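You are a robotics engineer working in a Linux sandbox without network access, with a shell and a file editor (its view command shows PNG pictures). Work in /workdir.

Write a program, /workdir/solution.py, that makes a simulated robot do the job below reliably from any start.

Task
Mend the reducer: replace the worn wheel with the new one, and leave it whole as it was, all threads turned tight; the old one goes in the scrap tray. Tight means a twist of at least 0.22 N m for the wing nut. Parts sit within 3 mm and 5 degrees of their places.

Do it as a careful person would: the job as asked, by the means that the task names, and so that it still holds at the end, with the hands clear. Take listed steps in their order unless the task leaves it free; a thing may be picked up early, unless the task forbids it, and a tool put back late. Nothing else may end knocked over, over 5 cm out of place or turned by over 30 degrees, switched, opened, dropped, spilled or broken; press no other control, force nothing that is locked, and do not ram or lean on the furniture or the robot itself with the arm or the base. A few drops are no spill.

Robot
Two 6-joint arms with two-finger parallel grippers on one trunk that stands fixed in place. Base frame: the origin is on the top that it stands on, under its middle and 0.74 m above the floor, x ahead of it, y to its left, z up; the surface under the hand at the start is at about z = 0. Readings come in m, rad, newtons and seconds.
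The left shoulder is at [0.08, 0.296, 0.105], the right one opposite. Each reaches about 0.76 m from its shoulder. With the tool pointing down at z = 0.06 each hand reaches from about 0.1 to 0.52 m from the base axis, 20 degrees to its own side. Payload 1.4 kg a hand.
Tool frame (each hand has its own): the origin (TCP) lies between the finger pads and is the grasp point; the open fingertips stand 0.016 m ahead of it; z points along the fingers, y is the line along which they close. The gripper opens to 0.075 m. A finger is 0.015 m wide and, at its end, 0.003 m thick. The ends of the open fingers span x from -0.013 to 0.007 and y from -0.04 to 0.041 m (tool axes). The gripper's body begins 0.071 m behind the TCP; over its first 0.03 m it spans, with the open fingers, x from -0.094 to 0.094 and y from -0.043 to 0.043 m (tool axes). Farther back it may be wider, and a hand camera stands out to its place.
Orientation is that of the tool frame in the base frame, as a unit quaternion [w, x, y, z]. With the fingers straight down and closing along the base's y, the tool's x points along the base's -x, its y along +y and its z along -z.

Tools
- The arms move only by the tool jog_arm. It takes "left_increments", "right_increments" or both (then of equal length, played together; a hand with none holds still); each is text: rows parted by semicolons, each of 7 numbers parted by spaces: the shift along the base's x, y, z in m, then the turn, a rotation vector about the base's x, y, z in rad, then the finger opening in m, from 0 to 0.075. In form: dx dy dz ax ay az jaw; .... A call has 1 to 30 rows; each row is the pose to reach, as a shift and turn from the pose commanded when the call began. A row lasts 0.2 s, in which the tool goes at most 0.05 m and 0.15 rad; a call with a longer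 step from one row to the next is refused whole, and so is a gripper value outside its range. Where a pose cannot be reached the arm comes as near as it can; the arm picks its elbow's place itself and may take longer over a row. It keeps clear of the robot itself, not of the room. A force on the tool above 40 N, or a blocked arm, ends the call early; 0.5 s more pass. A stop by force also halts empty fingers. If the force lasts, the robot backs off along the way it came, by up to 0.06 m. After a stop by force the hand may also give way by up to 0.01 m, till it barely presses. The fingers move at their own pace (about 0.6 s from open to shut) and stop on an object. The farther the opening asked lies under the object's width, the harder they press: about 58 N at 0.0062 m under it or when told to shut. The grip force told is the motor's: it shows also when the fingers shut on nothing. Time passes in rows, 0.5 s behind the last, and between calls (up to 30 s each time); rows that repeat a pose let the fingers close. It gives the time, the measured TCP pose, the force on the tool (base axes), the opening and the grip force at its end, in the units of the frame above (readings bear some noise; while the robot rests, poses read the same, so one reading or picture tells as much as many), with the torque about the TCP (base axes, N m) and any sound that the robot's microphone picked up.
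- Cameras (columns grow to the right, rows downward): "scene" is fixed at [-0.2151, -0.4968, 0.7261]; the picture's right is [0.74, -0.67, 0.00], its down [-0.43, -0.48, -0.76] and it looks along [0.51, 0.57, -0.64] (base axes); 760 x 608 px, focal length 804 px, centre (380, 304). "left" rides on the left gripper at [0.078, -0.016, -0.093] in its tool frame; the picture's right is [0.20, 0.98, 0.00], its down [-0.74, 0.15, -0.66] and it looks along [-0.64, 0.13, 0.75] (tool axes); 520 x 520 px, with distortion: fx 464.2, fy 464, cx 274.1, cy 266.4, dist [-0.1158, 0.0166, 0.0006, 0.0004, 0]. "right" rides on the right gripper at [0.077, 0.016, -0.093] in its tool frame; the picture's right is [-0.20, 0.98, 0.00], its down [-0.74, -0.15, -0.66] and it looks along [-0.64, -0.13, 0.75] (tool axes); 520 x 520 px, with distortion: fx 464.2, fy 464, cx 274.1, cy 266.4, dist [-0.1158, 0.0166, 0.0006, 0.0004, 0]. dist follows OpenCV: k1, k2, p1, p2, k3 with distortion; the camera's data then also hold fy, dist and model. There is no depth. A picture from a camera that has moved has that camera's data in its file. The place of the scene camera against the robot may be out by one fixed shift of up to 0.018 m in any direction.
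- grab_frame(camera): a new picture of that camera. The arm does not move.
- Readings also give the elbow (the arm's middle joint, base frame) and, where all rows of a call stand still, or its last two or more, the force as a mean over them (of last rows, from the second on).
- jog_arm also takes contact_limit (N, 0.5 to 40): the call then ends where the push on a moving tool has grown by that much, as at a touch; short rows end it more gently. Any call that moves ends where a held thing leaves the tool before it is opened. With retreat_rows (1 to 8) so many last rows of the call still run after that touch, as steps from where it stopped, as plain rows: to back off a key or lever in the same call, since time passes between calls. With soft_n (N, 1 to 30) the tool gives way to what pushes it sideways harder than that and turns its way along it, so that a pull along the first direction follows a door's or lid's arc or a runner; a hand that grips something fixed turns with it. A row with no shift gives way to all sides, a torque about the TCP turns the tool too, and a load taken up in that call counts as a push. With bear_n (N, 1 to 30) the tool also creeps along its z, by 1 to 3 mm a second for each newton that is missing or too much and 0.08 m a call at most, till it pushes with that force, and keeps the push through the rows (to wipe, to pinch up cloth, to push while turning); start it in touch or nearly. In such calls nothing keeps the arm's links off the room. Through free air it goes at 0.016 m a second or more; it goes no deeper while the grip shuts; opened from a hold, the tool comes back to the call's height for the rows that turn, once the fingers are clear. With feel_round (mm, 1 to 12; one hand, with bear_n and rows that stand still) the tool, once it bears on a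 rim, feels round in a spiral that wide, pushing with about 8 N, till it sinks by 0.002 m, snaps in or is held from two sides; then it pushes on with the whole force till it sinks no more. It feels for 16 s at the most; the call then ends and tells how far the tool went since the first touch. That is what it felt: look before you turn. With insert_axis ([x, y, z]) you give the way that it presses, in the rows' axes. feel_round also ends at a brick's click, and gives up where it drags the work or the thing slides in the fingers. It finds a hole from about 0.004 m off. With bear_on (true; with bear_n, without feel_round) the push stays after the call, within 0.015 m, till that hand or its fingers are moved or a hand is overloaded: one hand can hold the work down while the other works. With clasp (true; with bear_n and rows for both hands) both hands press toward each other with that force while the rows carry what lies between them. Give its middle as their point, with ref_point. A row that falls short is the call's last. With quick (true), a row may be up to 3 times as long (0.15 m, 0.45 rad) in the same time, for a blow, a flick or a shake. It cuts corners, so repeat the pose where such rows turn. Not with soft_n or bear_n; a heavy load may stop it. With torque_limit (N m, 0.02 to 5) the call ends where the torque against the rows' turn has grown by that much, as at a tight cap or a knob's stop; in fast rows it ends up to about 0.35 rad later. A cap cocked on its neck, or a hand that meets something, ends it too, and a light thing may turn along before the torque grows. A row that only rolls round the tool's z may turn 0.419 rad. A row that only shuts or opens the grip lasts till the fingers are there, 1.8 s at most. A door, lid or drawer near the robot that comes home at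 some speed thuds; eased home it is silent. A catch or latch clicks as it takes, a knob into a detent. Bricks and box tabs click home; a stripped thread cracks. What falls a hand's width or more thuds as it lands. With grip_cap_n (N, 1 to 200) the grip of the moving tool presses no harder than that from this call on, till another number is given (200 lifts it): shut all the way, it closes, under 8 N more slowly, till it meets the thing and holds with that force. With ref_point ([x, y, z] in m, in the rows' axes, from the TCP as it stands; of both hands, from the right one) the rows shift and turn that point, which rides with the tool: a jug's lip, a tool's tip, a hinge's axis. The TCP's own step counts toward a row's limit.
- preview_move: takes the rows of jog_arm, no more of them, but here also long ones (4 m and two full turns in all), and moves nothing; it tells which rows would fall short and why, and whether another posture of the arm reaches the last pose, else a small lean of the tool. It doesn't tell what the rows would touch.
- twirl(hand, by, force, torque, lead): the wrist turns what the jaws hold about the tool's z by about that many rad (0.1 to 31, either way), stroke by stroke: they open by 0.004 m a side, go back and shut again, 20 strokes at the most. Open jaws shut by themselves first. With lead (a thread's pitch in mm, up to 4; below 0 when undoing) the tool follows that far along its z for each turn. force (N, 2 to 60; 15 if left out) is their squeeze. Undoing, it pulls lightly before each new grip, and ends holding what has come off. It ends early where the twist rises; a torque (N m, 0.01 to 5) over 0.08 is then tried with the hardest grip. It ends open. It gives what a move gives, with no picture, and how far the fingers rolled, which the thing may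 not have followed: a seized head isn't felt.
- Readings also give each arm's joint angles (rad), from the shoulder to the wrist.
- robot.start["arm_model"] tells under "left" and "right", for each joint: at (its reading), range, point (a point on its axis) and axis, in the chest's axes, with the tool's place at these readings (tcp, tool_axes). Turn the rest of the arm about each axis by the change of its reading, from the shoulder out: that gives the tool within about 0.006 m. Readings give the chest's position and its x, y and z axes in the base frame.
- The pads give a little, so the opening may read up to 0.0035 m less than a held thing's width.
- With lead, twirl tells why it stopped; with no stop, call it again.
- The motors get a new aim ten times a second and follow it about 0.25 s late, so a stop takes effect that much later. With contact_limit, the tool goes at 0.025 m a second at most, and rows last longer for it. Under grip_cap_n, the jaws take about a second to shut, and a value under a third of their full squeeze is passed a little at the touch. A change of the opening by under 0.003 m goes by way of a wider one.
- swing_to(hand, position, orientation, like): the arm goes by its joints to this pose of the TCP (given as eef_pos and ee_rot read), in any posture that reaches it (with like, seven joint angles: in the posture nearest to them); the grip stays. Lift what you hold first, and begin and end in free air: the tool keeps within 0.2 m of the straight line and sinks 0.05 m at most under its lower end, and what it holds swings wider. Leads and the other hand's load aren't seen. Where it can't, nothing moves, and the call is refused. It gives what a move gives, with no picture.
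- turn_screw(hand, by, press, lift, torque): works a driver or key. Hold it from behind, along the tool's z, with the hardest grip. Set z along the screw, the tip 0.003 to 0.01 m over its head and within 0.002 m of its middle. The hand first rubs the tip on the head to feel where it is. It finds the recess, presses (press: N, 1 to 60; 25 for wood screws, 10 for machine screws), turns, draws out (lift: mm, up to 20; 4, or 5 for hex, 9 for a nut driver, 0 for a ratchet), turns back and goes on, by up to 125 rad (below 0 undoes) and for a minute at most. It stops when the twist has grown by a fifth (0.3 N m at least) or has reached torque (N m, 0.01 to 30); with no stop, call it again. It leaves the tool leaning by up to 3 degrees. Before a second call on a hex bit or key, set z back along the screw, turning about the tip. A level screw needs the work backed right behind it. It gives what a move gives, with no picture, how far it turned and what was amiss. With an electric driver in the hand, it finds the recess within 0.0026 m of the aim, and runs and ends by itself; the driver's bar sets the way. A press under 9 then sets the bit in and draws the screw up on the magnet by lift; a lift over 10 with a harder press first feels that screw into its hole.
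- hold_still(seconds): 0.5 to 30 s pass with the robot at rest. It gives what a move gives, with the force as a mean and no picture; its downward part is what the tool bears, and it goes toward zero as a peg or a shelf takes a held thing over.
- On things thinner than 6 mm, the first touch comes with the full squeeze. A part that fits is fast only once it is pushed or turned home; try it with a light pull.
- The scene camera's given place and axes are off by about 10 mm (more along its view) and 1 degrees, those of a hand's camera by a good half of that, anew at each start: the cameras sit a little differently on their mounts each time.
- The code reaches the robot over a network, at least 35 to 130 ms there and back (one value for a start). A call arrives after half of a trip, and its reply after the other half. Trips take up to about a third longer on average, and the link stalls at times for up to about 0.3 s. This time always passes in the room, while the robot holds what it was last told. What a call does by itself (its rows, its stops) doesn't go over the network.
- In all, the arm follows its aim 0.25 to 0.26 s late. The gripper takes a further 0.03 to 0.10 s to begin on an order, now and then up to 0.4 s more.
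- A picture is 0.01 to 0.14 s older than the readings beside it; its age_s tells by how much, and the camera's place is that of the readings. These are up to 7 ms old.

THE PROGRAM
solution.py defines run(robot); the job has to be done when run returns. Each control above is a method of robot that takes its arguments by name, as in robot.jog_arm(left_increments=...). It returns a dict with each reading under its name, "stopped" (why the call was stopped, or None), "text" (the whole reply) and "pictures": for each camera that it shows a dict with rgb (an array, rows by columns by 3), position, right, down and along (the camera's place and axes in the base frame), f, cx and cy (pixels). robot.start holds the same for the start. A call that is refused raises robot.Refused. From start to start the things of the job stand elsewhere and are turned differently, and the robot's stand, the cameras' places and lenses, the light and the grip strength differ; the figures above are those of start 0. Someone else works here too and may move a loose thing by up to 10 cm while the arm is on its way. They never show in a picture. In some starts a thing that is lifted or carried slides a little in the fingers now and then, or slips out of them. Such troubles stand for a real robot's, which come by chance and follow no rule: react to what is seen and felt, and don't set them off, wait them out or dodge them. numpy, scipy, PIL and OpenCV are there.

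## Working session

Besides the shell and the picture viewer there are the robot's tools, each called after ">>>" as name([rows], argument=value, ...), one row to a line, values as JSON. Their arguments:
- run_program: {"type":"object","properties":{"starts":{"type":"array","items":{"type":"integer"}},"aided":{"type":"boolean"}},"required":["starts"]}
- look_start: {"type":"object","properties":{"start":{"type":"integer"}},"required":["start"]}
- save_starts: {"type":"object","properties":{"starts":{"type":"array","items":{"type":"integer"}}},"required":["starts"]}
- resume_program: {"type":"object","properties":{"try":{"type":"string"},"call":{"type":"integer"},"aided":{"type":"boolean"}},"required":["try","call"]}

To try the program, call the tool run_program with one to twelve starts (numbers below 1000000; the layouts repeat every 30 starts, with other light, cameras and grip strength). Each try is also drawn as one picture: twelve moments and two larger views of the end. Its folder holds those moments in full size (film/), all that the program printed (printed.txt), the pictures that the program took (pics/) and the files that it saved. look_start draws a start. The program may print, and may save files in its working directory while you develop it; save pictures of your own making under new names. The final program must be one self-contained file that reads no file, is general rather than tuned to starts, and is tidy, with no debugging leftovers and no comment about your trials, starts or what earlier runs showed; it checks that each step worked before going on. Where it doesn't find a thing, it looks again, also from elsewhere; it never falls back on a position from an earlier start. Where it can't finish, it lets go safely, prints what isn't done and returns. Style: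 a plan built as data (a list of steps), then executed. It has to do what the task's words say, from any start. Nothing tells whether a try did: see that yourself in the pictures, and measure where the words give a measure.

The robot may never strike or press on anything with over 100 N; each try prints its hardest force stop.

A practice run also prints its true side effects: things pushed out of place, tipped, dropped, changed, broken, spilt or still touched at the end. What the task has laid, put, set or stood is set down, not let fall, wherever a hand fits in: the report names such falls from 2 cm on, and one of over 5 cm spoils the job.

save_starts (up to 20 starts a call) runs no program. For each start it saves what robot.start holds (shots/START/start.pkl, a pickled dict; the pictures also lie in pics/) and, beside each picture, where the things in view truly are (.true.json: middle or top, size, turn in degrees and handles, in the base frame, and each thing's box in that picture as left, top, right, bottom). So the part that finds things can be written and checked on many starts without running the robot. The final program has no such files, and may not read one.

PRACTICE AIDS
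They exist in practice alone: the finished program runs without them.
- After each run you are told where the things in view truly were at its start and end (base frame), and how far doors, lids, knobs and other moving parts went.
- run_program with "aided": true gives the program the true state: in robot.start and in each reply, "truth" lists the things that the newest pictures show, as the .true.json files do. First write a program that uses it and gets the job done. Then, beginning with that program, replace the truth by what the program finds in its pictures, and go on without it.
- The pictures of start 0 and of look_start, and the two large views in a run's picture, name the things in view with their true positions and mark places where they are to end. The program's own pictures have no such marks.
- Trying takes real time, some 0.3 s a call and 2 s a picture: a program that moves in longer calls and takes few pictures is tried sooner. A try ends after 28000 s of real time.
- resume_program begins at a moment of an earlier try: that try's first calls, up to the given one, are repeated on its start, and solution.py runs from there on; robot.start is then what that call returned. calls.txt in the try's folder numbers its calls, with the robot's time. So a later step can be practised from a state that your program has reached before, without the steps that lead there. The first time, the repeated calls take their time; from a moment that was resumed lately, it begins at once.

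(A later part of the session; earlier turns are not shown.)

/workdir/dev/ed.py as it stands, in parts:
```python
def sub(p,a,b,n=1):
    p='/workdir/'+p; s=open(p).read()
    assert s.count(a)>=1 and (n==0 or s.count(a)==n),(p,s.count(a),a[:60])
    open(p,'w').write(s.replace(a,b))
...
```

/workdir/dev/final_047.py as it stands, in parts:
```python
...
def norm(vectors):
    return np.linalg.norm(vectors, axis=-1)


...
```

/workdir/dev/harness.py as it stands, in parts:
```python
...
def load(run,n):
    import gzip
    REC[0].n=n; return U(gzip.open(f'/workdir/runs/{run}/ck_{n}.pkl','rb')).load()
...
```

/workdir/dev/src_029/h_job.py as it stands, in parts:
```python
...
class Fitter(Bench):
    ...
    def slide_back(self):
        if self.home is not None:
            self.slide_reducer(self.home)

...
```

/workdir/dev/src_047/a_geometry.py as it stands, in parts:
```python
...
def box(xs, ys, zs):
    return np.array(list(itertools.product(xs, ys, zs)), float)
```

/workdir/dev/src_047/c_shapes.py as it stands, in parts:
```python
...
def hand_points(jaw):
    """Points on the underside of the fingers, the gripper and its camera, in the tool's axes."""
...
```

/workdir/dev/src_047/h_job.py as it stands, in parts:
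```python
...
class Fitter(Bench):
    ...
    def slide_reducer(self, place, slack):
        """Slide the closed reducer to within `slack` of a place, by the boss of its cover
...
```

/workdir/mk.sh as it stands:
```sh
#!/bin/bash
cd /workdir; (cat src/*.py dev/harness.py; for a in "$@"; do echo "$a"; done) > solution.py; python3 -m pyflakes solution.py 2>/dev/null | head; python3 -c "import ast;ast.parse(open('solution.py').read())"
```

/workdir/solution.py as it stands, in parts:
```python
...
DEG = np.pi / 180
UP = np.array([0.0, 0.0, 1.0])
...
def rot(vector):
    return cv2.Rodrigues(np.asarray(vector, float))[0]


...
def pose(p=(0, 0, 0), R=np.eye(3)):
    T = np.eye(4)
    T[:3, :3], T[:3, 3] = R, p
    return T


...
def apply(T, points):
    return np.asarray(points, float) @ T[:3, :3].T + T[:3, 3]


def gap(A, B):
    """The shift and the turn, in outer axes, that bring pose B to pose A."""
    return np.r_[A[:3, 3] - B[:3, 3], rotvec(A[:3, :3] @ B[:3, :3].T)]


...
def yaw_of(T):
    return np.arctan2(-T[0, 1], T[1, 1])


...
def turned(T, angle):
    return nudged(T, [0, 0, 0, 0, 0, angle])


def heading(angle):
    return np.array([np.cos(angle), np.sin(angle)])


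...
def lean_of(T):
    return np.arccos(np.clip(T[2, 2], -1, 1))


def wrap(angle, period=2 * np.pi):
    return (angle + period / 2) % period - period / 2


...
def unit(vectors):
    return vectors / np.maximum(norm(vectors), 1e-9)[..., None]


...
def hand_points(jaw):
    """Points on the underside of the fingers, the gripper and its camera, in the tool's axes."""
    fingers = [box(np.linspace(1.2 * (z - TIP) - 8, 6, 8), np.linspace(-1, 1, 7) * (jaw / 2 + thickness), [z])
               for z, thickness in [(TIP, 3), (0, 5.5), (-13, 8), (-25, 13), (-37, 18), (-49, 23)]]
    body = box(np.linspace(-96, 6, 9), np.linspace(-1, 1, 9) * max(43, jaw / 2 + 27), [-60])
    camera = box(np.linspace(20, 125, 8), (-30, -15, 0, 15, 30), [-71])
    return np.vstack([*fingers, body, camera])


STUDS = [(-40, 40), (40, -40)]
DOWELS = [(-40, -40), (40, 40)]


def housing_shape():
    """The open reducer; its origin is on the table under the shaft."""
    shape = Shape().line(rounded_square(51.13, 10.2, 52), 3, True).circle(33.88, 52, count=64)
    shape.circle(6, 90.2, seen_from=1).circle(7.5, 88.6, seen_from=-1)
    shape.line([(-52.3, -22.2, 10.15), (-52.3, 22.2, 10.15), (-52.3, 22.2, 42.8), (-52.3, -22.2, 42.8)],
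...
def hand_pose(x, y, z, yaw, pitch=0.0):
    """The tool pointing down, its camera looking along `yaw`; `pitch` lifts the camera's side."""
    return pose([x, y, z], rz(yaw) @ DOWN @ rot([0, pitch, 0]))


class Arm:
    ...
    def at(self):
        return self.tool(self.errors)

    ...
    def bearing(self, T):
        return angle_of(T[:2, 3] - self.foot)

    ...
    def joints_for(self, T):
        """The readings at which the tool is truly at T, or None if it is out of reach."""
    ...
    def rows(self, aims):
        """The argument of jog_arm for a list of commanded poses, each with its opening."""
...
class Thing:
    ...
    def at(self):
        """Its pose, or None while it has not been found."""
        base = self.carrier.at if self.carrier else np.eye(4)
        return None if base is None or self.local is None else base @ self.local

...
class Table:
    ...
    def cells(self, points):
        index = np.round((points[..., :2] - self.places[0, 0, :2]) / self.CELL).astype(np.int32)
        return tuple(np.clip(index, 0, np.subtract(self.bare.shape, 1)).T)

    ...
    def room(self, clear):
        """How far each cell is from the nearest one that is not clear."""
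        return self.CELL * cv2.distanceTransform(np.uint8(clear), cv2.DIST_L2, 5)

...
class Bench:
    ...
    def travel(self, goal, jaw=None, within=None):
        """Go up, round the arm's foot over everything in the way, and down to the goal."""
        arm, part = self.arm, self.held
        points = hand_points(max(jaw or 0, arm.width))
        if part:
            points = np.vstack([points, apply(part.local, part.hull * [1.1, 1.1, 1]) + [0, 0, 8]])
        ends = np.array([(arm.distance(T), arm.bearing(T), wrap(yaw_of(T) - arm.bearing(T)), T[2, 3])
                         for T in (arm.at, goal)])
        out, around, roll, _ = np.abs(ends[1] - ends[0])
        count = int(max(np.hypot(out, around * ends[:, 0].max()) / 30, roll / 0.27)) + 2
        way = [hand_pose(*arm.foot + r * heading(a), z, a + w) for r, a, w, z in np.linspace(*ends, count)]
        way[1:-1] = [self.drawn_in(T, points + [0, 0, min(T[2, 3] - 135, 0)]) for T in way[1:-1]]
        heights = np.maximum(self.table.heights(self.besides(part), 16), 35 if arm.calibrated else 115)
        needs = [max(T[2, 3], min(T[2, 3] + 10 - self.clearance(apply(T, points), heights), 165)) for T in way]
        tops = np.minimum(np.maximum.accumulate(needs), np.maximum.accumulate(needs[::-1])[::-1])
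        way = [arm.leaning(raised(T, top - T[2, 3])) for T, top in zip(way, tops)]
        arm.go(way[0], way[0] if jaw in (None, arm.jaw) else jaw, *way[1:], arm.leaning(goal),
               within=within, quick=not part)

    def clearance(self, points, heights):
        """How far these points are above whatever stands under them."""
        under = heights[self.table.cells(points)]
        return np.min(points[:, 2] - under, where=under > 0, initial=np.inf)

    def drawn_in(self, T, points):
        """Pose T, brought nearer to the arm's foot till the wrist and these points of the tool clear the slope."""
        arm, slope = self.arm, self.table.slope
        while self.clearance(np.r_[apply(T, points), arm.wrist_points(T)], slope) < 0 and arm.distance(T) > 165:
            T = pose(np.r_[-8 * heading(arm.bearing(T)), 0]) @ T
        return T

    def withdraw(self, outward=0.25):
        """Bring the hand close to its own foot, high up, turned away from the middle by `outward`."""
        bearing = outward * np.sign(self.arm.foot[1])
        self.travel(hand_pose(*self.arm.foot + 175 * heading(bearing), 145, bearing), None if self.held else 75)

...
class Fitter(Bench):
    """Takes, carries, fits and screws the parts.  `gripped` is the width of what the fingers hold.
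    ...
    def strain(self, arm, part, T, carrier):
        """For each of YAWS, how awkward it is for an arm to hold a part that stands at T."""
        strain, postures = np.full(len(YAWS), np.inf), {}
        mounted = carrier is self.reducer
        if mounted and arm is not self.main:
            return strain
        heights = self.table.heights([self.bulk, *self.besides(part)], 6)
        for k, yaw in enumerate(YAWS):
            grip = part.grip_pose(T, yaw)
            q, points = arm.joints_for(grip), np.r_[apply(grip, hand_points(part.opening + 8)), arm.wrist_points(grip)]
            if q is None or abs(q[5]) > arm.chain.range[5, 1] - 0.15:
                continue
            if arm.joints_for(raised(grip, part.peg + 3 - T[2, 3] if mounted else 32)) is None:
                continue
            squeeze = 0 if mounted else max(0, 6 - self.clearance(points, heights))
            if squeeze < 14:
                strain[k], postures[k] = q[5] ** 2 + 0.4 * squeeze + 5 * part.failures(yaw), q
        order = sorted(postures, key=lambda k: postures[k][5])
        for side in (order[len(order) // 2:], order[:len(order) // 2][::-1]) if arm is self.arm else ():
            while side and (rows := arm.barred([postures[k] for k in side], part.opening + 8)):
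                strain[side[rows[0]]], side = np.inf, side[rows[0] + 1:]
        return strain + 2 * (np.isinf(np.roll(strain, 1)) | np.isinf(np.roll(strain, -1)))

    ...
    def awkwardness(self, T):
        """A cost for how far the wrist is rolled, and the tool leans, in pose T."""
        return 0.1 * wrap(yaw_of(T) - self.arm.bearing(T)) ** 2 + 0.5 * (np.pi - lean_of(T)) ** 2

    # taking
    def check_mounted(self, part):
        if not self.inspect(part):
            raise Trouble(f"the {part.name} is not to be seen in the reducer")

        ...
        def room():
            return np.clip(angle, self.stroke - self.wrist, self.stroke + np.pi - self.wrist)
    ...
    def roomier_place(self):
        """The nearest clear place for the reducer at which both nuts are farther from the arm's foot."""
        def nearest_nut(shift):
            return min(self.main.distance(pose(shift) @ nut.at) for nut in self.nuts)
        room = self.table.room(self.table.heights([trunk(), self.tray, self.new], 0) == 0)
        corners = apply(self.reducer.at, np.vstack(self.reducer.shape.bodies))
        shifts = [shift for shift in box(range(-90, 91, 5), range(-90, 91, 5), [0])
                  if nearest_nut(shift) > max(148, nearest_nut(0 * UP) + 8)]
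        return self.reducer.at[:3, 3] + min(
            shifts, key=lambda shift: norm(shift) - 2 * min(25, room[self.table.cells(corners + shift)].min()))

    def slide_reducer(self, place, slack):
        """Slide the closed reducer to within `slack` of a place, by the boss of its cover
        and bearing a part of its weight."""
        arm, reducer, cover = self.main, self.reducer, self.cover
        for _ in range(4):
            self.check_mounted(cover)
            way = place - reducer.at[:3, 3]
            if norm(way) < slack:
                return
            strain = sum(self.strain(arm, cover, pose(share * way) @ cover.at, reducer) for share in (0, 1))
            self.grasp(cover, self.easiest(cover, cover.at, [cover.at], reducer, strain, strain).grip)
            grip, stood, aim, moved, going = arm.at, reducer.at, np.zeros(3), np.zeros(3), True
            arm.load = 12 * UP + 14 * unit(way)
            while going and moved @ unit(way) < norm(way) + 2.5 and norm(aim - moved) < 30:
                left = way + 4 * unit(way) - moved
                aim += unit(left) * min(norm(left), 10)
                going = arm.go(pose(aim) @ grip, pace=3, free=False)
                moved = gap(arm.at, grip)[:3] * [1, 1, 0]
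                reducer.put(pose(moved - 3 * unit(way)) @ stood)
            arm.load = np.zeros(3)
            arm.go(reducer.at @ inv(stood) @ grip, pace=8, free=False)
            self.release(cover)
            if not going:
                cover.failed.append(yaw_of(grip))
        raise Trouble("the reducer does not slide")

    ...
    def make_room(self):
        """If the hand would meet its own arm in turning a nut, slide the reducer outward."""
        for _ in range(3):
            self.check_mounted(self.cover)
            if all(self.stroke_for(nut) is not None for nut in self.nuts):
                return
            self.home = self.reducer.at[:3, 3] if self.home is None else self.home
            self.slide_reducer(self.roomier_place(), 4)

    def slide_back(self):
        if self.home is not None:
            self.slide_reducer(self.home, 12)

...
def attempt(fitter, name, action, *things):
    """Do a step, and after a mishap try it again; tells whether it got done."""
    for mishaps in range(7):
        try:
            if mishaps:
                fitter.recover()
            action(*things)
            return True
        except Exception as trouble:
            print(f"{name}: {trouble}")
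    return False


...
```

View /workdir/pics/a.png

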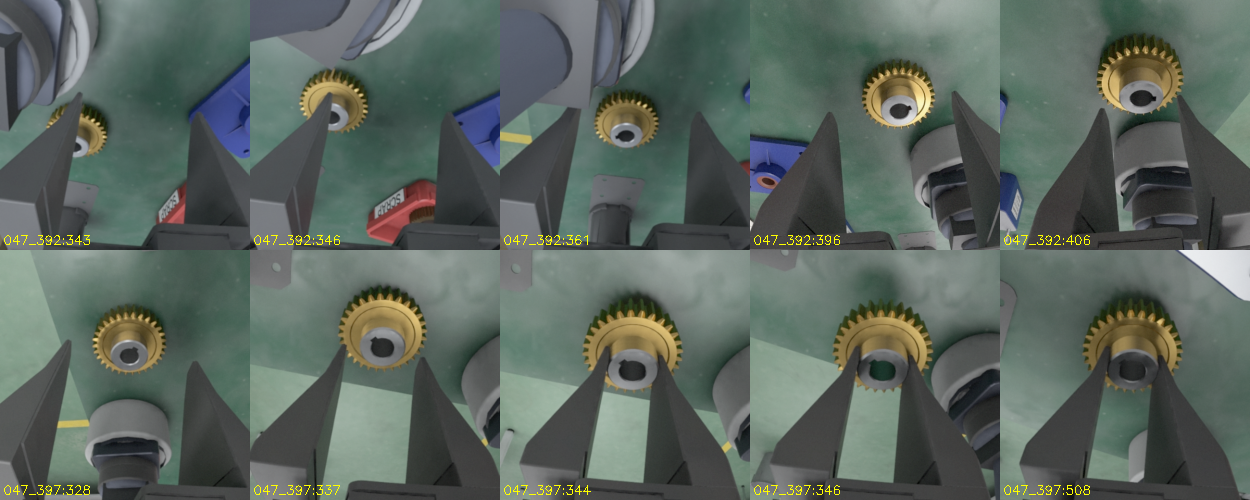

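```bash
cd /workdir && python3 dev/pics.py list 047_401 60 130; echo; python3 dev/pics.py list 047_401 330 460; echo; python3 dev/pics.py list 047_401 600 900
```

```text
61r(140,32,126) 63r(134,31,140) 67r(167,-449,154) 69r(226,-391,151) 72r(255,-311,152) 74r(236,-228,152) 76r(182,-166,152) 79r(113,-138,153) 81r(247,-152,155) 85l(172,188,120) 110l(172,186,121) 116l(166,191,109) 119l(168,193,90)

330l(241,593,48) 333r(243,-175,154) 336l(160,153,121) 341l(184,122,117) 343l(185,124,67) 354l(186,123,132) 356l(219,-18,154) 359l(284,-141,54) 363l(284,-142,78) 366l(146,125,143) 368l(130,20,81) 374l(134,0,65) 376l(135,-0,52) 380l(136,-2,51) 382l(185,122,142) 385l(184,124,131) 402l(183,123,85) 404l(227,574,77) 410l(240,595,48) 414l(230,574,78) 416l(171,603,77) 423l(161,621,49) 425l(163,620,35) 431l(163,620,36) 433l(184,125,128) 437l(184,123,115) 451l(184,124,101) 453l(215,438,98) 459l(243,462,52)

608l(225,85,112) 610l(227,81,103) 614l(224,83,108) 616l(224,83,96) 626l(223,83,83) 632l(222,84,81) 638l(223,84,80) 662l(225,79,103) 664l(171,142,123) 670l(183,123,110) 672l(186,124,90) 687l(171,184,121)
```

```bash
cd /workdir && python3 dev/pics.py list 047_395 540 680; sed -n 1,130p src/a_geometry.py | grep -n -A7 -E "^def (turned|gap|nudged|wrap)"; for d in runs/0[34]*_start*; do s=${d##*start}; if [ $((s%30)) = 11 -o $((s%30)) = 3 ] && [ -f $d/log.txt ] && grep -q slide_reducer $d/log.txt; then echo $d $(grep -c "slide_reducer.*\.\.\." $d/log.txt) $(grep "sight True.*TRUE" $d/log.txt | sed 's/.*TRUE//; s/ l0//' | uniq | awk 'NR==1{f=$0} {l=$0} END{print f" ->"l}'); fi; done
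```

```text
559r(186,-9,105) 561r(321,-387,85) 568r(342,-396,44) 570r(341,-395,28) 577r(346,-394,30) 579r(261,-91,107) 581r(261,-90,96) 599r(262,-91,95) 601r(262,-89,96) 627r(264,-88,105) 629r(263,-86,103) 633r(263,-91,108) 635r(262,-90,96) 646r(261,-90,82) 653r(260,-91,81) 658r(259,-91,79)
63:def gap(A, B):
64-    """The shift and the turn, in outer axes, that bring pose B to pose A."""
65-    return np.r_[A[:3, 3] - B[:3, 3], rotvec(A[:3, :3] @ B[:3, :3].T)]
66-
67-
68:def nudged(T, step):
69-    """Pose T after a shift and a turn about its own origin, in outer axes."""
70-    return pose(T[:3, 3] + step[:3], rot(step[3:]) @ T[:3, :3])
71-
72-
73-def raised(T, height):
74-    return pose(T[:3, 3] + height * UP, T[:3, :3])
75-
--
86:def turned(T, angle):
87-    return nudged(T, [0, 0, 0, 0, 0, angle])
88-
89-
90-def heading(angle):
91-    return np.array([np.cos(angle), np.sin(angle)])
92-
93-
--
102:def wrap(angle, period=2 * np.pi):
103-    return (angle + period / 2) % period - period / 2
104-
105-
106-def norm(vectors):
107-    return np.linalg.norm(vectors, axis=-1)
108-
109-
runs/030_start153 5 [170 150 4] y-180.0 -> [184 155 4] y172.0
runs/030_start161 5 [170 200 4] y-180.0 -> [166 185 4] y-173.0
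runs/031_start183 1 [170 150 4] y-180.0 -> [199 135 4] y-180.0
runs/032_start191 1 [170 200 4] y-180.0 -> [205 121 5] y-143.0 l36
runs/032_start213 1 [170 150 4] y-180.0 -> [199 134 4] y180.0
runs/033_start191 2 [170 200 4] y-180.0 -> [172 201 4] y167.0
runs/033_start213 2 [170 150 4] y-180.0 -> [171 149 4] y-180.0
runs/034_start221 2 [170 200 4] y-180.0 -> [172 201 4] y177.0
runs/038_start273 2 [170 150 4] y-180.0 -> [173 149 4] y-177.0
runs/038_start281 2 [170 200 4] y-180.0 -> [174 202 4] y178.0
```

```bash
cd /workdir && python3 dev/pics.py 300 4 047_395:577,579,581,599,601,627,629,635
```

```text
(no output)
```

View /workdir/pics/a.png

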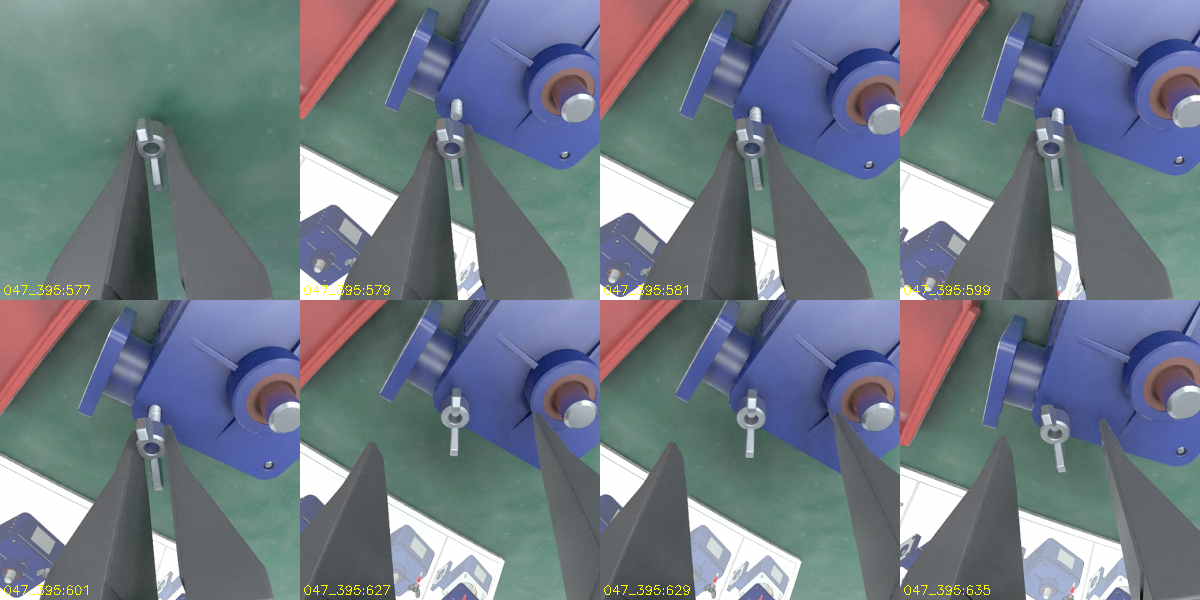

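```bash
cd /workdir && cat src/d_chain.py | sed -n 1,45p; cat > dev/pole.py <<'EOF'


def run(robot):
    import pickle
    job=Fitter(robot); out=[]
    for arm in job.arms:
        job.arm=arm; job.withdraw()
    for arm,rs,zs in((job.arms[0],range(150,400,15),(45,130)),(job.arms[1],range(165,400,45),(45,))):
        s=np.sign(arm.foot[1])
        for z in zs:
            for r in rs:
                for roll in np.arange(-2.7,2.71,0.3):
                    bs=-s*np.linspace(0.85,2.1,26)
                    Ts=[hand_pose(*arm.foot+230*heading(0),130,roll/2),hand_pose(*arm.foot+230*heading(-0.4*s),130,-0.4*s+roll)]
                    Ts+=[hand_pose(*arm.foot+r*heading(b),z,b+roll) for b in bs]
                    qs=[arm.joints_for(T) for T in Ts]
                    if any(q is None for q in qs): continue
                    try: t=robot.preview_move(**arm.rows([(T,45) for T in Ts]))['text']
                    except robot.Refused as e: t='REFUSED '+str(e)
                    out.append((arm.side,z,r,roll,Ts,qs,t))
    pickle.dump((out,robot.start['arm_model']),open('pole.pkl','wb')); print(len(out),job.arms[0].foot)
EOF
cat src/*.py dev/pole.py > solution.py
```

```text
# ---------------------------------------------------------------- the arms

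JOINTS = [0, 1, 3, 4, 5, 6]


class Chain:
    """The kinematics of one arm, as the robot tells them."""

    def __init__(self, start, side):
        model = start["arm_model"][side]
        chest = np.array(start["chest position"])
        self.at = np.array(model["at"])[JOINTS]
        self.range = np.array(model["range"])[JOINTS]
        self.points = 1000 * (np.array(model["point"])[JOINTS] + chest)
        self.axes = unit(np.array(model["axis"])[JOINTS])
        axes = Rotation.from_matrix(np.transpose(model["tool_axes"])).as_matrix()
        self.tool = pose(1000 * (model["tcp"] + chest), axes)

    def forward(self, q):
        """The tool's pose, and a point and the direction of each joint's axis."""
        T, points, axes = np.eye(4), [], []
        for point, axis, angle in zip(self.points, self.axes, q - self.at):
            points.append(apply(T, point))
            axes.append(T[:3, :3] @ axis)
            R = rot(axis * angle)
            T = T @ pose(point - R @ point, R)
        return T @ self.tool, np.array(points), np.array(axes)

    def solve(self, T, q):
        """Joint angles near q that bring the tool to T, or None."""
        q = np.array(q, float)
        scale = np.r_[np.full(3, 0.003), np.ones(3)]
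        for _ in range(25):
            tool, points, axes = self.forward(q)
            error = gap(T, tool) * scale
            if np.abs(error).max() < 1e-5:
                return q
            J = (np.c_[np.cross(axes, tool[:3, 3] - points), axes] * scale).T
            step = np.linalg.solve(J.T @ J + 1e-5 * np.eye(6), J.T @ error)
            q += step / max(1, np.abs(step).max() / 0.5)
        return None
```

>>> run_program(starts=[397], aided=true)

```text
start 397: the program ran to its end; ended at 56 s after 592 calls; force stops 0; side effects: none; picture: runs/048_start397/film.png
truly, at the start (base frame, m): keyed shaft middle [0.22, 0.15, 0.047], turned -180.0 degrees; new wheel middle [0.085, 0.09, 0.016], turned 47.0 degrees; side cover middle [0.22, 0.15, 0.061], turned -90.0 degrees; wing nut middle [0.18, 0.19, 0.069], turned -90.0 degrees; wing nut middle [0.26, 0.11, 0.069], turned -90.0 degrees; scrap tray top [0.203, -0.103, 0.004], turned -73.0 degrees; leaflet middle [0.473, 0.246, 0.133], turned -104.0 degrees; reducer housing middle [0.227, 0.14, 0.036], turned -90.0 degrees; scrap tray middle [0.203, -0.103, 0.018], turned -73.0 degrees
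truly, at the end (base frame, m): keyed shaft middle [0.22, 0.15, 0.047], turned -180.0 degrees; new wheel middle [0.085, 0.09, 0.016], turned 47.0 degrees; side cover middle [0.22, 0.15, 0.061], turned -90.0 degrees; wing nut middle [0.18, 0.19, 0.069], turned -90.0 degrees; wing nut middle [0.26, 0.11, 0.069], turned -90.0 degrees; scrap tray top [0.203, -0.103, 0.004], turned -73.0 degrees; reducer housing middle [0.227, 0.14, 0.036], turned -90.0 degrees; leaflet middle [0.473, 0.246, 0.133], turned -104.0 degrees; scrap tray middle [0.203, -0.103, 0.018], turned -73.0 degrees
590 [ 60. 300.]
```

```bash
cd /workdir && cp dev/final_047.py solution.py && cat > dev/pole1.py <<'EOF'
import pickle,re,glob,numpy as np,collections
out,model=pickle.load(open(glob.glob('/workdir/runs/048*/pole.pkl')[0],'rb'))
def first(t):
    m=re.search(r"fall short: rows? (\d+)",t); return int(m[1])-3 if m else 26
if __name__=='__main__':
  print(collections.Counter((re.search(r'\(row \d+: ([^;]*)',o[-1]) or [0,o[-1][:30]])[1] for o in out))
  for side,z in (('left',45),('left',130),('right',45)):
    rolls=sorted({round(o[3],1) for o in out}); print(side,z,' '.join('%4.1f'%r for r in rolls))
    for r in sorted({o[2] for o in out if o[0]==side}):
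        d={round(o[3],1):first(o[-1]) for o in out if o[:3]==(side,z,r)}
        print('%7d'%r,' '.join('%4s'%d.get(x,'') for x in rolls))
EOF
python3 dev/pole1.py
```

```text
Counter({"the arm would meet the robot's body": 506, 'every row is in reach': 84})
left 45 -2.1 -1.8 -1.5 -1.2 -0.9 -0.6 -0.3 -0.0  0.3  0.6  0.9  1.2  1.5  1.8  2.1
    150    0    4    5    7    9   26    0    0   26   26   17   11    8    7    2
    165   11   26   26   26   26   17   18   19   20   22   26   26   26   26   12
    180   26   26   26   26   15   16   17   18   15   17   20   26   26   26   26
    195   26   26   15   13   14   16   12   13   15   17   18   21   24   26   26
    210   26   15   11   13   14   14   12   13   14   16   17   18   18   19   15
    225   15   10   11   13   13   10   12   13   14   15   15   15   16   17   14
    240   13   10   11   13   10   10   12   13   14   14   14   14   15   13   14
    255   10   11   12   12   10   11   12   13   13   13   13   14   13   13   14
    270   10   11   12   10   10   11   12   13   13   13   13   14   12   13   15
    285   10   11   12   10   10   11   12   13   13   13   14   12   12   14   15
    300   10   12   11   10   11   12   12   13   13   13   14   12   13   15   14
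    315   11   12   11   10   11   13   13   13   13   14   13   12   14   15   14
    330   12   12   11   11   12   13   13   13   14   15   13   13   15   14   14
    345   13   12   11   12   13   13   13   14   15   14   13   15   15   14   14
    360   13   12   11   13   14   14   14   15   15   14   13   16   15   15   14
    375   13   12   13   15   15   15   16   17   15   14   16   17   16   15   15
    390   13   12   16   16   16   19   18   17   15   15   18   17   17   16   16
left 130 -2.1 -1.8 -1.5 -1.2 -0.9 -0.6 -0.3 -0.0  0.3  0.6  0.9  1.2  1.5  1.8  2.1
    150   26   26   26   26   26   26   26   26   26   26   26   26   26   26   26
    165   26   26   26   26   26   26   26   26   26   26   26   26   26   26   26
    180   26   26   26   26   26   18   19   20   22   23   26   26   26   26   26
    195   26   26   26   17   17   18   19   20   18   20   22   25   26   26   26
    210   26   26   16   15   17   18   15   16   17   19   21   23   25   26   26
    225   26   16   14   15   16   15   14   16   17   18   20   21   24   24   16
    240   17   13   14   15   15   13   14   16   17   18   18   18   19   16   15
    255   15   13   14   14   13   13   14   16   17   17   17   17   18   15   16
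    270   12   13   14   14   12   13   15   16   16   16   16   17   15   15   16
    285   12   13   14   13   12   14   15   16   16   16   16   17   14   15   17
    300   13   14   14   13   13   15   15   15   15   16   17   14   14   16   19
    315   13   14   14   12   14   15   16   16   16   19   16   14   15   19   19
    330   14   14   13   13   15   16   16   16   19   19   15   15   17   17   16
    345   14   14   13   14   16   16   16   20   19   16   15   15   18   17   16
    360   15   14   14   16   17   17   21   20   18   16   15   19   18   18   17
    375   15   14   15   17   18   20                  16   16   20   19   18   18
    390   16   15   18   19                                      21   20   19   19
right 45 -2.1 -1.8 -1.5 -1.2 -0.9 -0.6 -0.3 -0.0  0.3  0.6  0.9  1.2  1.5  1.8  2.1
    165   12   26   26   26   26   22   20   19   18   17   26   26   26   26   11
    210   15   19   18   18   17   16   15   13   12   15   14   13   11   15   26
    255   14   13   13   14   13   13   13   13   12   11   10   12   12   11   10
    300   14   15   13   12   14   13   13   13   13   12   11   10   11   12   10
    345   14   14   15   15   13   14   15   14   13   13   13   12   11   12   13
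    390   16   16   17   17   19   15   15   17   18   19   16   16   16   12   13
```

```bash
cd /workdir && cat > dev/pole2.py <<'EOF'
import sys; sys.path.insert(0,'dev')
from pole1 import *
exec(open('dev/final_047.py').read())
from scipy.optimize import least_squares
np.set_printoptions(precision=1,suppress=True,linewidth=160)
B=[];F=[]
for side,z,r,roll,Ts,qs,t in out:
    k=first(t)
    if r<=150 or (r==165 and abs(roll)>2): continue
    if k<26: B.append((Ts[k+1]+Ts[k+2])/2)
    else: F.append(np.array(Ts[2:]))
B=np.array(B);F=np.array(F)
def dist(T,p,n):
    x0,th=p[:2]; S=p[2:].reshape(n,4); S=np.r_[S,S*[1,-1,1,1]]
    P=np.einsum('...ij,kj->...ki',T[...,:3,:3],S[:,:3])+T[...,None,:3,3]
    d=np.array([-np.sin(th),0,np.cos(th)]); v=P-[x0,0,100]
    return norm(np.cross(v,d))-S[:,3]
rng=np.random.default_rng(0)
for n in (2,3,4):
    best=None
    for trial in range(12):
        S=np.array([(-90,40,-90,60),(90,20,-110,60),(-40,60,-80,60),(0,20,-20,60)])[:n]+rng.normal(0,15,(n,4))
        f=lambda p:np.r_[dist(B,p,n).min(-1),np.minimum(dist(F,p,n).min((-1,-2)),0),p[0]*0.3]
        s=least_squares(f,np.r_[0,0.5,S.ravel()],loss='soft_l1',f_scale=5,max_nfev=60)
        if best is None or s.cost<best.cost: best=s
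    print(n,best.x[:2]*[1,57.3],'\n',best.x[2:].reshape(n,4),'rms',best.fun[:len(B)].std().round(1),np.percentile(best.fun[:len(B)],[0,2,98,100]),best.fun[len(B):].min().round(1))
EOF
python3 dev/pole2.py
```

```text
2 [-0.  27.9] 
 [[-30.2   4.6 -93.5 104.5]
 [ 98.6 -23.6 -71.4  19.3]] rms 9.6 [-38.8 -22.6  15.9  23.5] -1.1
3 [ 0.  25.8] 
 [[-74.9  43.8 -90.6  57.9]
 [ 88.6  20.7 -54.5  18.3]
 [ -0.   39.6 -58.9  54.5]] rms 6.4 [-30.8 -12.6  11.4  21.8] -2.2
4 [ 0.4 25.3] 
 [[-77.4  44.7 -92.6  56. ]
 [ 94.2  24.1 -78.9  21.1]
 [ 17.7  50.9 -58.4  37.4]
 [-18.7 -36.6 -67.3  57.2]] rms 6.0 [-20.1 -13.5  11.7  21.7] -2.5
```

```bash
cd /workdir && cat > dev/pole3.py <<'EOF'
exec(open('dev/pole2.py').read().split('def dist')[0])
def dist(T,p,S):
    x0,th,R=p
    P=np.einsum('...ij,kj->...ki',T[...,:3,:3],S)+T[...,None,:3,3]
    d=np.array([-np.sin(th),0,np.cos(th)]); v=P-[x0,0,100]
    return norm(np.cross(v,d))-R
H=hand_points(45)
for name,S in(('all',H),('nocam',H[H[:,0]<10]),('box',box(np.linspace(-96,6,5),np.linspace(-62,62,5),(-60,-100))),('box2',box(np.linspace(-100,25,5),np.linspace(-70,70,5),(-55,-110)))):
    f=lambda p:np.r_[dist(B,p,S).min(-1),np.minimum(dist(F,p,S).min((-1,-2)),0),p[0]*1]
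    s=least_squares(f,[0,0.45,40],loss='soft_l1',f_scale=5)
    print(name,s.x*[1,57.3,1],s.fun[:len(B)].std().round(1),np.percentile(s.fun[:len(B)],[0,2,98,100]),s.fun[len(B):-1].min().round(1))
def S(p): return box(np.linspace(p[0],p[1],7),np.linspace(-p[2],p[2],7),(p[3],))
f=lambda p:np.r_[dist(B,[0,*p[:2]],S(p[2:])).min(-1),np.minimum(dist(F,[0,*p[:2]],S(p[2:])).min((-1,-2)),0)]
s=least_squares(f,[0.45,40,-90,10,50,-70],loss='soft_l1',f_scale=5)
print(s.x*[57.3,1,1,1,1,1],s.fun[:len(B)].std().round(1),np.percentile(s.fun[:len(B)],[0,2,98,100]),s.fun[len(B):].min().round(1))
EOF
python3 dev/pole3.py; grep -c "jog_arm.*meet the robot" runs/04[0-6]*/log.txt runs/03[5-9]*/log.txt | grep -v ":0" | tr '\n' ' '
```

```text
all [48.  28.8  7.1] 12.1 [-6.8 -6.4 35.7 47.8] -4.7
nocam [-24.1  29.8  50.8] 13.0 [-37.8 -24.2  36.8  43.2] -9.4
box [-1.  31.1 35.5] 21.0 [-26.5 -21.2  65.3  74. ] -9.3
box2 [84.8 54.5 11.8] 11.2 [-11.6  -9.7  38.2  51.4] -0.3
[ 27.8  72.1 -59.2   8.2  25.4 -82.2] 12.7 [-50.7 -28.7  32.2  40.9] -1.7
runs/041_start321/log.txt:3 runs/046_start383/log.txt:6 runs/038_start281/log.txt:1 runs/038_start293/log.txt:13 
```

```bash
cd /workdir && cat dev/ed.py && python3 - <<'EOF'
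exec(open('dev/ed.py').read())
sub(C,'''    return np.vstack([*fingers, body, camera])

''','''    return np.vstack([*fingers, body, camera])


def trunk_room(T):
    """How far the gripper, with its tool at T, is from meeting the trunk's post, which leans back."""
    balls = np.array([(x, side * y, z, radius) for side in (-1, 1)
                      for x, y, z, radius in [(-75, 44, -91, 58), (0, 40, -59, 55), (89, 21, -55, 18)]])
    post = rot([0, -26 * DEG, 0]) @ UP
    return np.min(norm(np.cross(apply(T, balls[:, :3]) - 100 * UP, post)) - balls[:, 3])

''')
sub(G,'''        """Pose T, brought nearer to the arm's foot till the wrist and these points of the tool clear the slope."""
        arm, slope = self.arm, self.table.slope
''','''        """Pose T, moved away from the trunk if it is close, and nearer to the arm's foot
        till the wrist and these points of the tool clear the slope."""
        arm, slope = self.arm, self.table.slope
        while trunk_room(T) < 16:
            T = pose(4 * unit(np.r_[T[0, 3] + 40, T[1, 3], 0])) @ T
''')
import re
s=open(G).read().replace('drawn_in','kept_clear'); open(G,'w').write(s)
sub(G,'''        self.travel(self.kept_clear(hand_pose(*place, height, yaw), hand_points(75) - 25 * UP), None if self.held else 75)
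''','''        goal = self.kept_clear(hand_pose(*place, height, yaw), hand_points(75) - 25 * UP)
        self.travel(goal, None if self.held else 75)
''')
sub(H,'''            squeeze = 0 if mounted else max(0, 6 - self.clearance(points, heights))
''','''            squeeze = 0 if mounted else max(0, 6 - self.clearance(points, heights), 20 - trunk_room(grip))
''')
sub(H,'''        """A cost for how far the wrist is rolled, and the tool leans, in pose T."""
        return 0.1 * wrap(yaw_of(T) - self.arm.bearing(T)) ** 2 + 0.5 * (np.pi - lean_of(T)) ** 2
''','''        """A cost for how far the wrist is rolled, the tool leans and the gripper crowds the trunk in pose T."""
        roll, lean = wrap(yaw_of(T) - self.arm.bearing(T)), np.pi - lean_of(T)
        return 0.1 * roll ** 2 + 0.5 * lean ** 2 + 0.05 * max(0, 20 - trunk_room(T))
''')
sub(H,'''        """The nearest clear place for the reducer''','''        """The nearest clear pose for the reducer''')
sub(H,'''        return self.reducer.at[:3, 3] + min(
            shifts, key=lambda shift: norm(shift) - 2 * min(25, room[self.table.cells(corners + shift)].min()))
''','''        best = min(shifts, key=lambda shift: norm(shift) - 2 * min(25, room[self.table.cells(corners + shift)].min()))
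        return pose(best) @ self.reducer.at
''')
sub(H,'''    def slide_reducer(self, place, slack):
        """Slide the closed reducer to within `slack` of a place, by the boss of its cover
        and bearing a part of its weight."""
        arm, reducer, cover = self.main, self.reducer, self.cover
        for _ in range(4):
            self.check_mounted(cover)
            way = place - reducer.at[:3, 3]
            if norm(way) < slack:
                return
''','''    def slide_reducer(self, goal):
        """Slide and turn the closed reducer to a pose, by the boss of its cover and bearing a part of its weight."""
        arm, reducer, cover = self.main, self.reducer, self.cover
        for slack in (2.5, 2.5, 2.5, 5, 12):
            self.check_mounted(cover)
            way, (_, _, turn) = np.split(gap(goal, reducer.at), 2)
            if max(norm(way), 40 * abs(turn)) < slack:
                return
''')
sub(H,'''            grip, stood, aim, moved, going = arm.at, reducer.at, np.zeros(3), np.zeros(3), True
''','''            grip, stood = turned(arm.at, turn), turned(reducer.at, turn)
            aim, moved, going = np.zeros(3), np.zeros(3), True
''')
sub(H,'''            self.home = self.reducer.at[:3, 3] if self.home is None else self.home
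            self.slide_reducer(self.roomier_place(), 4)
''','''            self.home = self.reducer.at if self.home is None else self.home
            self.slide_reducer(self.roomier_place())
''')
sub(H,'self.slide_reducer(self.home, 12)','self.slide_reducer(self.home)')
sub(I,'range(7)','range(9)')
EOF
diff -r dev/src_047 src | grep -c '^[<>]'; cat src/*.py | awk 'length>120'; ./mk.sh; wc -l solution.py
```

```text
def sub(p,a,b,n=1):
    p='/workdir/'+p; s=open(p).read()
    assert s.count(a)>=1 and (n==0 or s.count(a)==n),(p,s.count(a),a[:60])
    open(p,'w').write(s.replace(a,b))
def between(p,a,b,new):
    p='/workdir/'+p; s=open(p).read(); i=s.index(a); j=s.index(b,i+1) if b else len(s)
    open(p,'w').write(s[:i]+new+s[j:])
A,B,C,D,E,F,G,H,I=['src/'+x for x in 'a_geometry.py b_vision.py c_shapes.py d_chain.py e_arm.py f_things.py g_bench.py h_job.py i_run.py'.split()]
55
2232 solution.py
```

```bash
cd /workdir && python3 - <<'EOF'
exec(open('dev/ed.py').read())
sub(H,'''            way, (_, _, turn) = np.split(gap(goal, reducer.at), 2)
''','''            way, turn = gap(goal, reducer.at)[:3], wrap(yaw_of(goal) - yaw_of(reducer.at), reducer.period)
''')
EOF
grep -n -A3 "^def unit" src/a_geometry.py; ./mk.sh
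```

```text
110:def unit(vectors):
111-    return vectors / np.maximum(norm(vectors), 1e-9)[..., None]
112-
113-
```

>>> run_program(starts=[392,397,401,393,191,161,293,321], aided=true)

```text
start 392: the program ran to its end; ended at 815 s after 580 calls; force stops 0; side effects: none; picture: runs/049_start392/film.png
truly, at the start (base frame, m): keyed shaft middle [0.22, 0.15, 0.047], turned -180.0 degrees; new wheel middle [0.108, -0.02, 0.016], turned -165.0 degrees; side cover middle [0.22, 0.15, 0.061], turned -90.0 degrees; wing nut middle [0.18, 0.19, 0.069], turned -90.0 degrees; wing nut middle [0.26, 0.11, 0.069], turned -90.0 degrees; scrap tray top [0.281, -0.206, 0.004], turned -91.0 degrees; scrap tray middle [0.281, -0.206, 0.018], turned -91.0 degrees; reducer housing middle [0.227, 0.14, 0.036], turned -90.0 degrees; leaflet middle [0.432, 0.109, 0.133], turned -91.0 degrees
truly, at the end (base frame, m): keyed shaft middle [0.22, 0.15, 0.047], turned 179.0 degrees; side cover middle [0.22, 0.15, 0.061], turned -90.0 degrees; wing nut middle [0.18, 0.19, 0.069], turned -89.0 degrees; wing nut middle [0.26, 0.11, 0.069], turned -86.0 degrees; worn wheel middle [0.282, -0.207, 0.02], turned 79.0 degrees; scrap tray middle [0.281, -0.206, 0.018], turned -91.0 degrees; reducer housing middle [0.227, 0.14, 0.036], turned -90.0 degrees; leaflet middle [0.432, 0.109, 0.133], turned -91.0 degrees
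end: call 580, 815 s (real 1542)

start 397: the program ran to its end; ended at 793 s after 558 calls; force stops 0; side effects: none; picture: runs/049_start397/film.png
truly, at the start (base frame, m): keyed shaft middle [0.22, 0.15, 0.047], turned -180.0 degrees; new wheel middle [0.085, 0.09, 0.016], turned 47.0 degrees; side cover middle [0.22, 0.15, 0.061], turned -90.0 degrees; wing nut middle [0.18, 0.19, 0.069], turned -90.0 degrees; wing nut middle [0.26, 0.11, 0.069], turned -90.0 degrees; scrap tray top [0.203, -0.103, 0.004], turned -73.0 degrees; leaflet middle [0.473, 0.246, 0.133], turned -104.0 degrees; reducer housing middle [0.227, 0.14, 0.036], turned -90.0 degrees; scrap tray middle [0.203, -0.103, 0.018], turned -73.0 degrees
truly, at the end (base frame, m): keyed shaft middle [0.22, 0.15, 0.047], turned 180.0 degrees; side cover middle [0.22, 0.15, 0.061], turned -90.0 degrees; wing nut middle [0.18, 0.19, 0.069], turned 94.0 degrees; wing nut middle [0.26, 0.11, 0.069], turned -85.0 degrees; worn wheel middle [0.2, -0.104, 0.02], turned 146.0 degrees; scrap tray top [0.203, -0.103, 0.004], turned -73.0 degrees; reducer housing middle [0.227, 0.14, 0.036], turned -90.0 degrees; leaflet middle [0.473, 0.246, 0.133], turned -104.0 degrees; scrap tray middle [0.203, -0.103, 0.018], turned -73.0 degrees
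end: call 558, 793 s (real 1504)

start 401: the program ran to its end; ended at 938 s after 667 calls; force stops 0; side effects: none; picture: runs/049_start401/film.png
truly, at the start (base frame, m): keyed shaft middle [0.17, 0.2, 0.047], turned -180.0 degrees; new wheel middle [0.141, 0.01, 0.016], turned -69.0 degrees; side cover middle [0.17, 0.2, 0.061], turned -90.0 degrees; wing nut middle [0.13, 0.24, 0.069], turned -90.0 degrees; wing nut middle [0.21, 0.16, 0.069], turned -90.0 degrees; scrap tray top [0.289, -0.135, 0.004], turned -74.0 degrees; leaflet middle [0.406, 0.234, 0.133], turned -100.0 degrees; reducer housing middle [0.177, 0.19, 0.036], turned -90.0 degrees; scrap tray middle [0.289, -0.135, 0.018], turned -74.0 degrees
truly, at the end (base frame, m): keyed shaft middle [0.171, 0.2, 0.047], turned -178.0 degrees; side cover middle [0.171, 0.2, 0.061], turned -88.0 degrees; wing nut middle [0.13, 0.239, 0.069], turned 70.0 degrees; wing nut middle [0.212, 0.161, 0.069], turned -91.0 degrees; worn wheel middle [0.284, -0.135, 0.02], turned 55.0 degrees; reducer housing middle [0.179, 0.19, 0.036], turned -88.0 degrees; leaflet middle [0.406, 0.234, 0.133], turned -100.0 degrees; scrap tray middle [0.289, -0.135, 0.018], turned -74.0 degrees
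end: call 667, 938 s (real 1976)

start 393: the program ran to its end; ended at 946 s after 650 calls; force stops 0; side effects: none; picture: runs/049_start393/film.png
truly, at the start (base frame, m): keyed shaft middle [0.17, 0.15, 0.047], turned -180.0 degrees; new wheel middle [0.247, 0.01, 0.016], turned 159.0 degrees; side cover middle [0.17, 0.15, 0.061], turned -90.0 degrees; wing nut middle [0.13, 0.19, 0.069], turned -90.0 degrees; wing nut middle [0.21, 0.11, 0.069], turned -90.0 degrees; scrap tray top [0.225, -0.121, 0.004], turned -98.0 degrees; reducer housing middle [0.177, 0.14, 0.036], turned -90.0 degrees; leaflet middle [0.456, 0.088, 0.133], turned -87.0 degrees; scrap tray middle [0.225, -0.121, 0.018], turned -98.0 degrees
truly, at the end (base frame, m): keyed shaft middle [0.172, 0.149, 0.047], turned -178.0 degrees; side cover middle [0.172, 0.149, 0.061], turned -89.0 degrees; wing nut middle [0.131, 0.188, 0.069], turned 81.0 degrees; wing nut middle [0.213, 0.11, 0.069], turned 86.0 degrees; worn wheel middle [0.222, -0.121, 0.02], turned 111.0 degrees; scrap tray top [0.225, -0.121, 0.004], turned -98.0 degrees; reducer housing middle [0.179, 0.14, 0.036], turned -88.0 degrees; scrap tray middle [0.225, -0.121, 0.018], turned -98.0 degrees; leaflet middle [0.456, 0.088, 0.133], turned -87.0 degrees
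end: call 650, 946 s (real 1955)

start 191: the program ran to its end; ended at 1000 s after 710 calls; force stops 0; side effects: none; picture: runs/049_start191/film.png
truly, at the start (base frame, m): keyed shaft middle [0.17, 0.2, 0.047], turned -180.0 degrees; new wheel middle [0.141, 0.01, 0.016], turned -69.0 degrees; side cover middle [0.17, 0.2, 0.061], turned -90.0 degrees; wing nut middle [0.13, 0.24, 0.069], turned -90.0 degrees; wing nut middle [0.21, 0.16, 0.069], turned -90.0 degrees; scrap tray top [0.289, -0.135, 0.004], turned -74.0 degrees; leaflet middle [0.406, 0.234, 0.133], turned -100.0 degrees; reducer housing middle [0.177, 0.19, 0.036], turned -90.0 degrees; scrap tray middle [0.289, -0.135, 0.018], turned -74.0 degrees
truly, at the end (base frame, m): keyed shaft middle [0.165, 0.2, 0.047], turned -180.0 degrees; side cover middle [0.165, 0.2, 0.061], turned -90.0 degrees; wing nut middle [0.125, 0.24, 0.069], turned 65.0 degrees; wing nut middle [0.205, 0.16, 0.069], turned -89.0 degrees; worn wheel middle [0.288, -0.134, 0.02], turned -84.0 degrees; scrap tray top [0.289, -0.135, 0.004], turned -74.0 degrees; leaflet middle [0.406, 0.234, 0.133], turned -100.0 degrees; reducer housing middle [0.172, 0.19, 0.036], turned -90.0 degrees; scrap tray middle [0.289, -0.135, 0.018], turned -74.0 degrees
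end: call 710, 1000 s (real 2073)

start 161: the program ran to its end; ended at 940 s after 679 calls; force stops 0; side effects: none; picture: runs/049_start161/film.png
truly, at the start (base frame, m): keyed shaft middle [0.17, 0.2, 0.047], turned -180.0 degrees; new wheel middle [0.141, 0.01, 0.016], turned -69.0 degrees; side cover middle [0.17, 0.2, 0.061], turned -90.0 degrees; wing nut middle [0.13, 0.24, 0.069], turned -90.0 degrees; wing nut middle [0.21, 0.16, 0.069], turned -90.0 degrees; scrap tray top [0.289, -0.135, 0.004], turned -74.0 degrees; leaflet middle [0.406, 0.234, 0.133], turned -100.0 degrees; reducer housing middle [0.177, 0.19, 0.036], turned -90.0 degrees; scrap tray middle [0.289, -0.135, 0.018], turned -74.0 degrees
truly, at the end (base frame, m): keyed shaft middle [0.172, 0.2, 0.047], turned -179.0 degrees; side cover middle [0.172, 0.2, 0.061], turned -89.0 degrees; wing nut middle [0.132, 0.24, 0.069], turned 96.0 degrees; wing nut middle [0.213, 0.161, 0.069], turned 97.0 degrees; reducer housing middle [0.179, 0.191, 0.036], turned -89.0 degrees; leaflet middle [0.406, 0.234, 0.133], turned -100.0 degrees; scrap tray middle [0.289, -0.135, 0.018], turned -74.0 degrees
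end: call 679, 940 s (real 2009)

start 293: the program ran to its end; ended at 844 s after 599 calls; force stops 0; side effects: none; picture: runs/049_start293/film.png
truly, at the start (base frame, m): keyed shaft middle [0.22, 0.05, 0.047], turned -180.0 degrees; new wheel middle [0.063, 0.155, 0.016], turned 44.0 degrees; side cover middle [0.22, 0.05, 0.061], turned -90.0 degrees; wing nut middle [0.18, 0.09, 0.069], turned -90.0 degrees; wing nut middle [0.26, 0.01, 0.069], turned -90.0 degrees; scrap tray top [0.254, -0.185, 0.004], turned 46.0 degrees; scrap tray middle [0.254, -0.185, 0.018], turned 46.0 degrees; leaflet middle [0.551, 0.084, 0.133], turned -92.0 degrees; reducer housing middle [0.227, 0.04, 0.036], turned -90.0 degrees
truly, at the end (base frame, m): keyed shaft middle [0.22, 0.05, 0.047], turned -180.0 degrees; side cover middle [0.219, 0.05, 0.061], turned -90.0 degrees; wing nut middle [0.18, 0.09, 0.069], turned 76.0 degrees; wing nut middle [0.26, 0.01, 0.069], turned 74.0 degrees; worn wheel middle [0.251, -0.186, 0.02], turned 96.0 degrees; scrap tray middle [0.254, -0.185, 0.018], turned 46.0 degrees; reducer housing middle [0.227, 0.041, 0.036], turned -90.0 degrees; leaflet middle [0.551, 0.084, 0.133], turned -92.0 degrees
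end: call 599, 844 s (real 1663)

start 321: the program ran to its end; ended at 687 s after 485 calls; force stops 0; side effects: wg cover is still touched; picture: runs/049_start321/film.png
truly, at the start (base frame, m): keyed shaft middle [0.22, 0.15, 0.047], turned -180.0 degrees; new wheel middle [0.344, 0.147, 0.016], turned 28.0 degrees; side cover middle [0.22, 0.15, 0.061], turned -90.0 degrees; wing nut middle [0.18, 0.19, 0.069], turned -90.0 degrees; wing nut middle [0.26, 0.11, 0.069], turned -90.0 degrees; scrap tray top [0.167, -0.137, 0.004], turned -112.0 degrees; reducer housing middle [0.227, 0.14, 0.036], turned -90.0 degrees; leaflet middle [0.532, 0.03, 0.133], turned -97.0 degrees; scrap tray middle [0.167, -0.137, 0.018], turned -112.0 degrees
truly, at the end (base frame, m): keyed shaft middle [0.22, 0.15, 0.047], turned 179.0 degrees; new wheel middle [0.22, 0.15, 0.034], turned -180.0 degrees; steel spacer middle [0.22, 0.15, 0.056], turned -90.0 degrees; side cover middle [0.305, 0.298, 0.014], turned -16.0 degrees; wing nut middle [0.275, 0.463, 0.011], turned -140.0 degrees; wing nut middle [0.22, 0.512, 0.011], turned 60.0 degrees; worn wheel middle [0.166, -0.137, 0.02], turned -151.0 degrees; reducer housing middle [0.227, 0.141, 0.036], turned -90.0 degrees; scrap tray middle [0.167, -0.137, 0.018], turned -112.0 degrees; leaflet middle [0.532, 0.03, 0.133], turned -97.0 degrees
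put the worn wheel in the scrap tray: the left arm was stopped: stopped in row 7 (left hand): the held thing left the tool; the commanded pose is now the measured one
fit the cover: the cover has slipped
fit the cover: the cover has slipped
fit the cover: the cover has slipped
fit the cover: the cover has slipped
fit the cover: the cover has slipped
fit the cover: the cover has slipped
fit the cover: the cover has slipped
fit the cover: the cover has slipped
fit the cover: the cover has slipped
GAVE UP
let go: the cover has slipped
let go: the cover has slipped
let go: the cover has slipped
let go: the cover has slipped
let go: the cover has slipped
let go: the left arm cannot reach a pose
let go: the cover has slipped
let go: the cover has slipped
let go: the cover has slipped
end: call 485, 686 s (real 1170)
```

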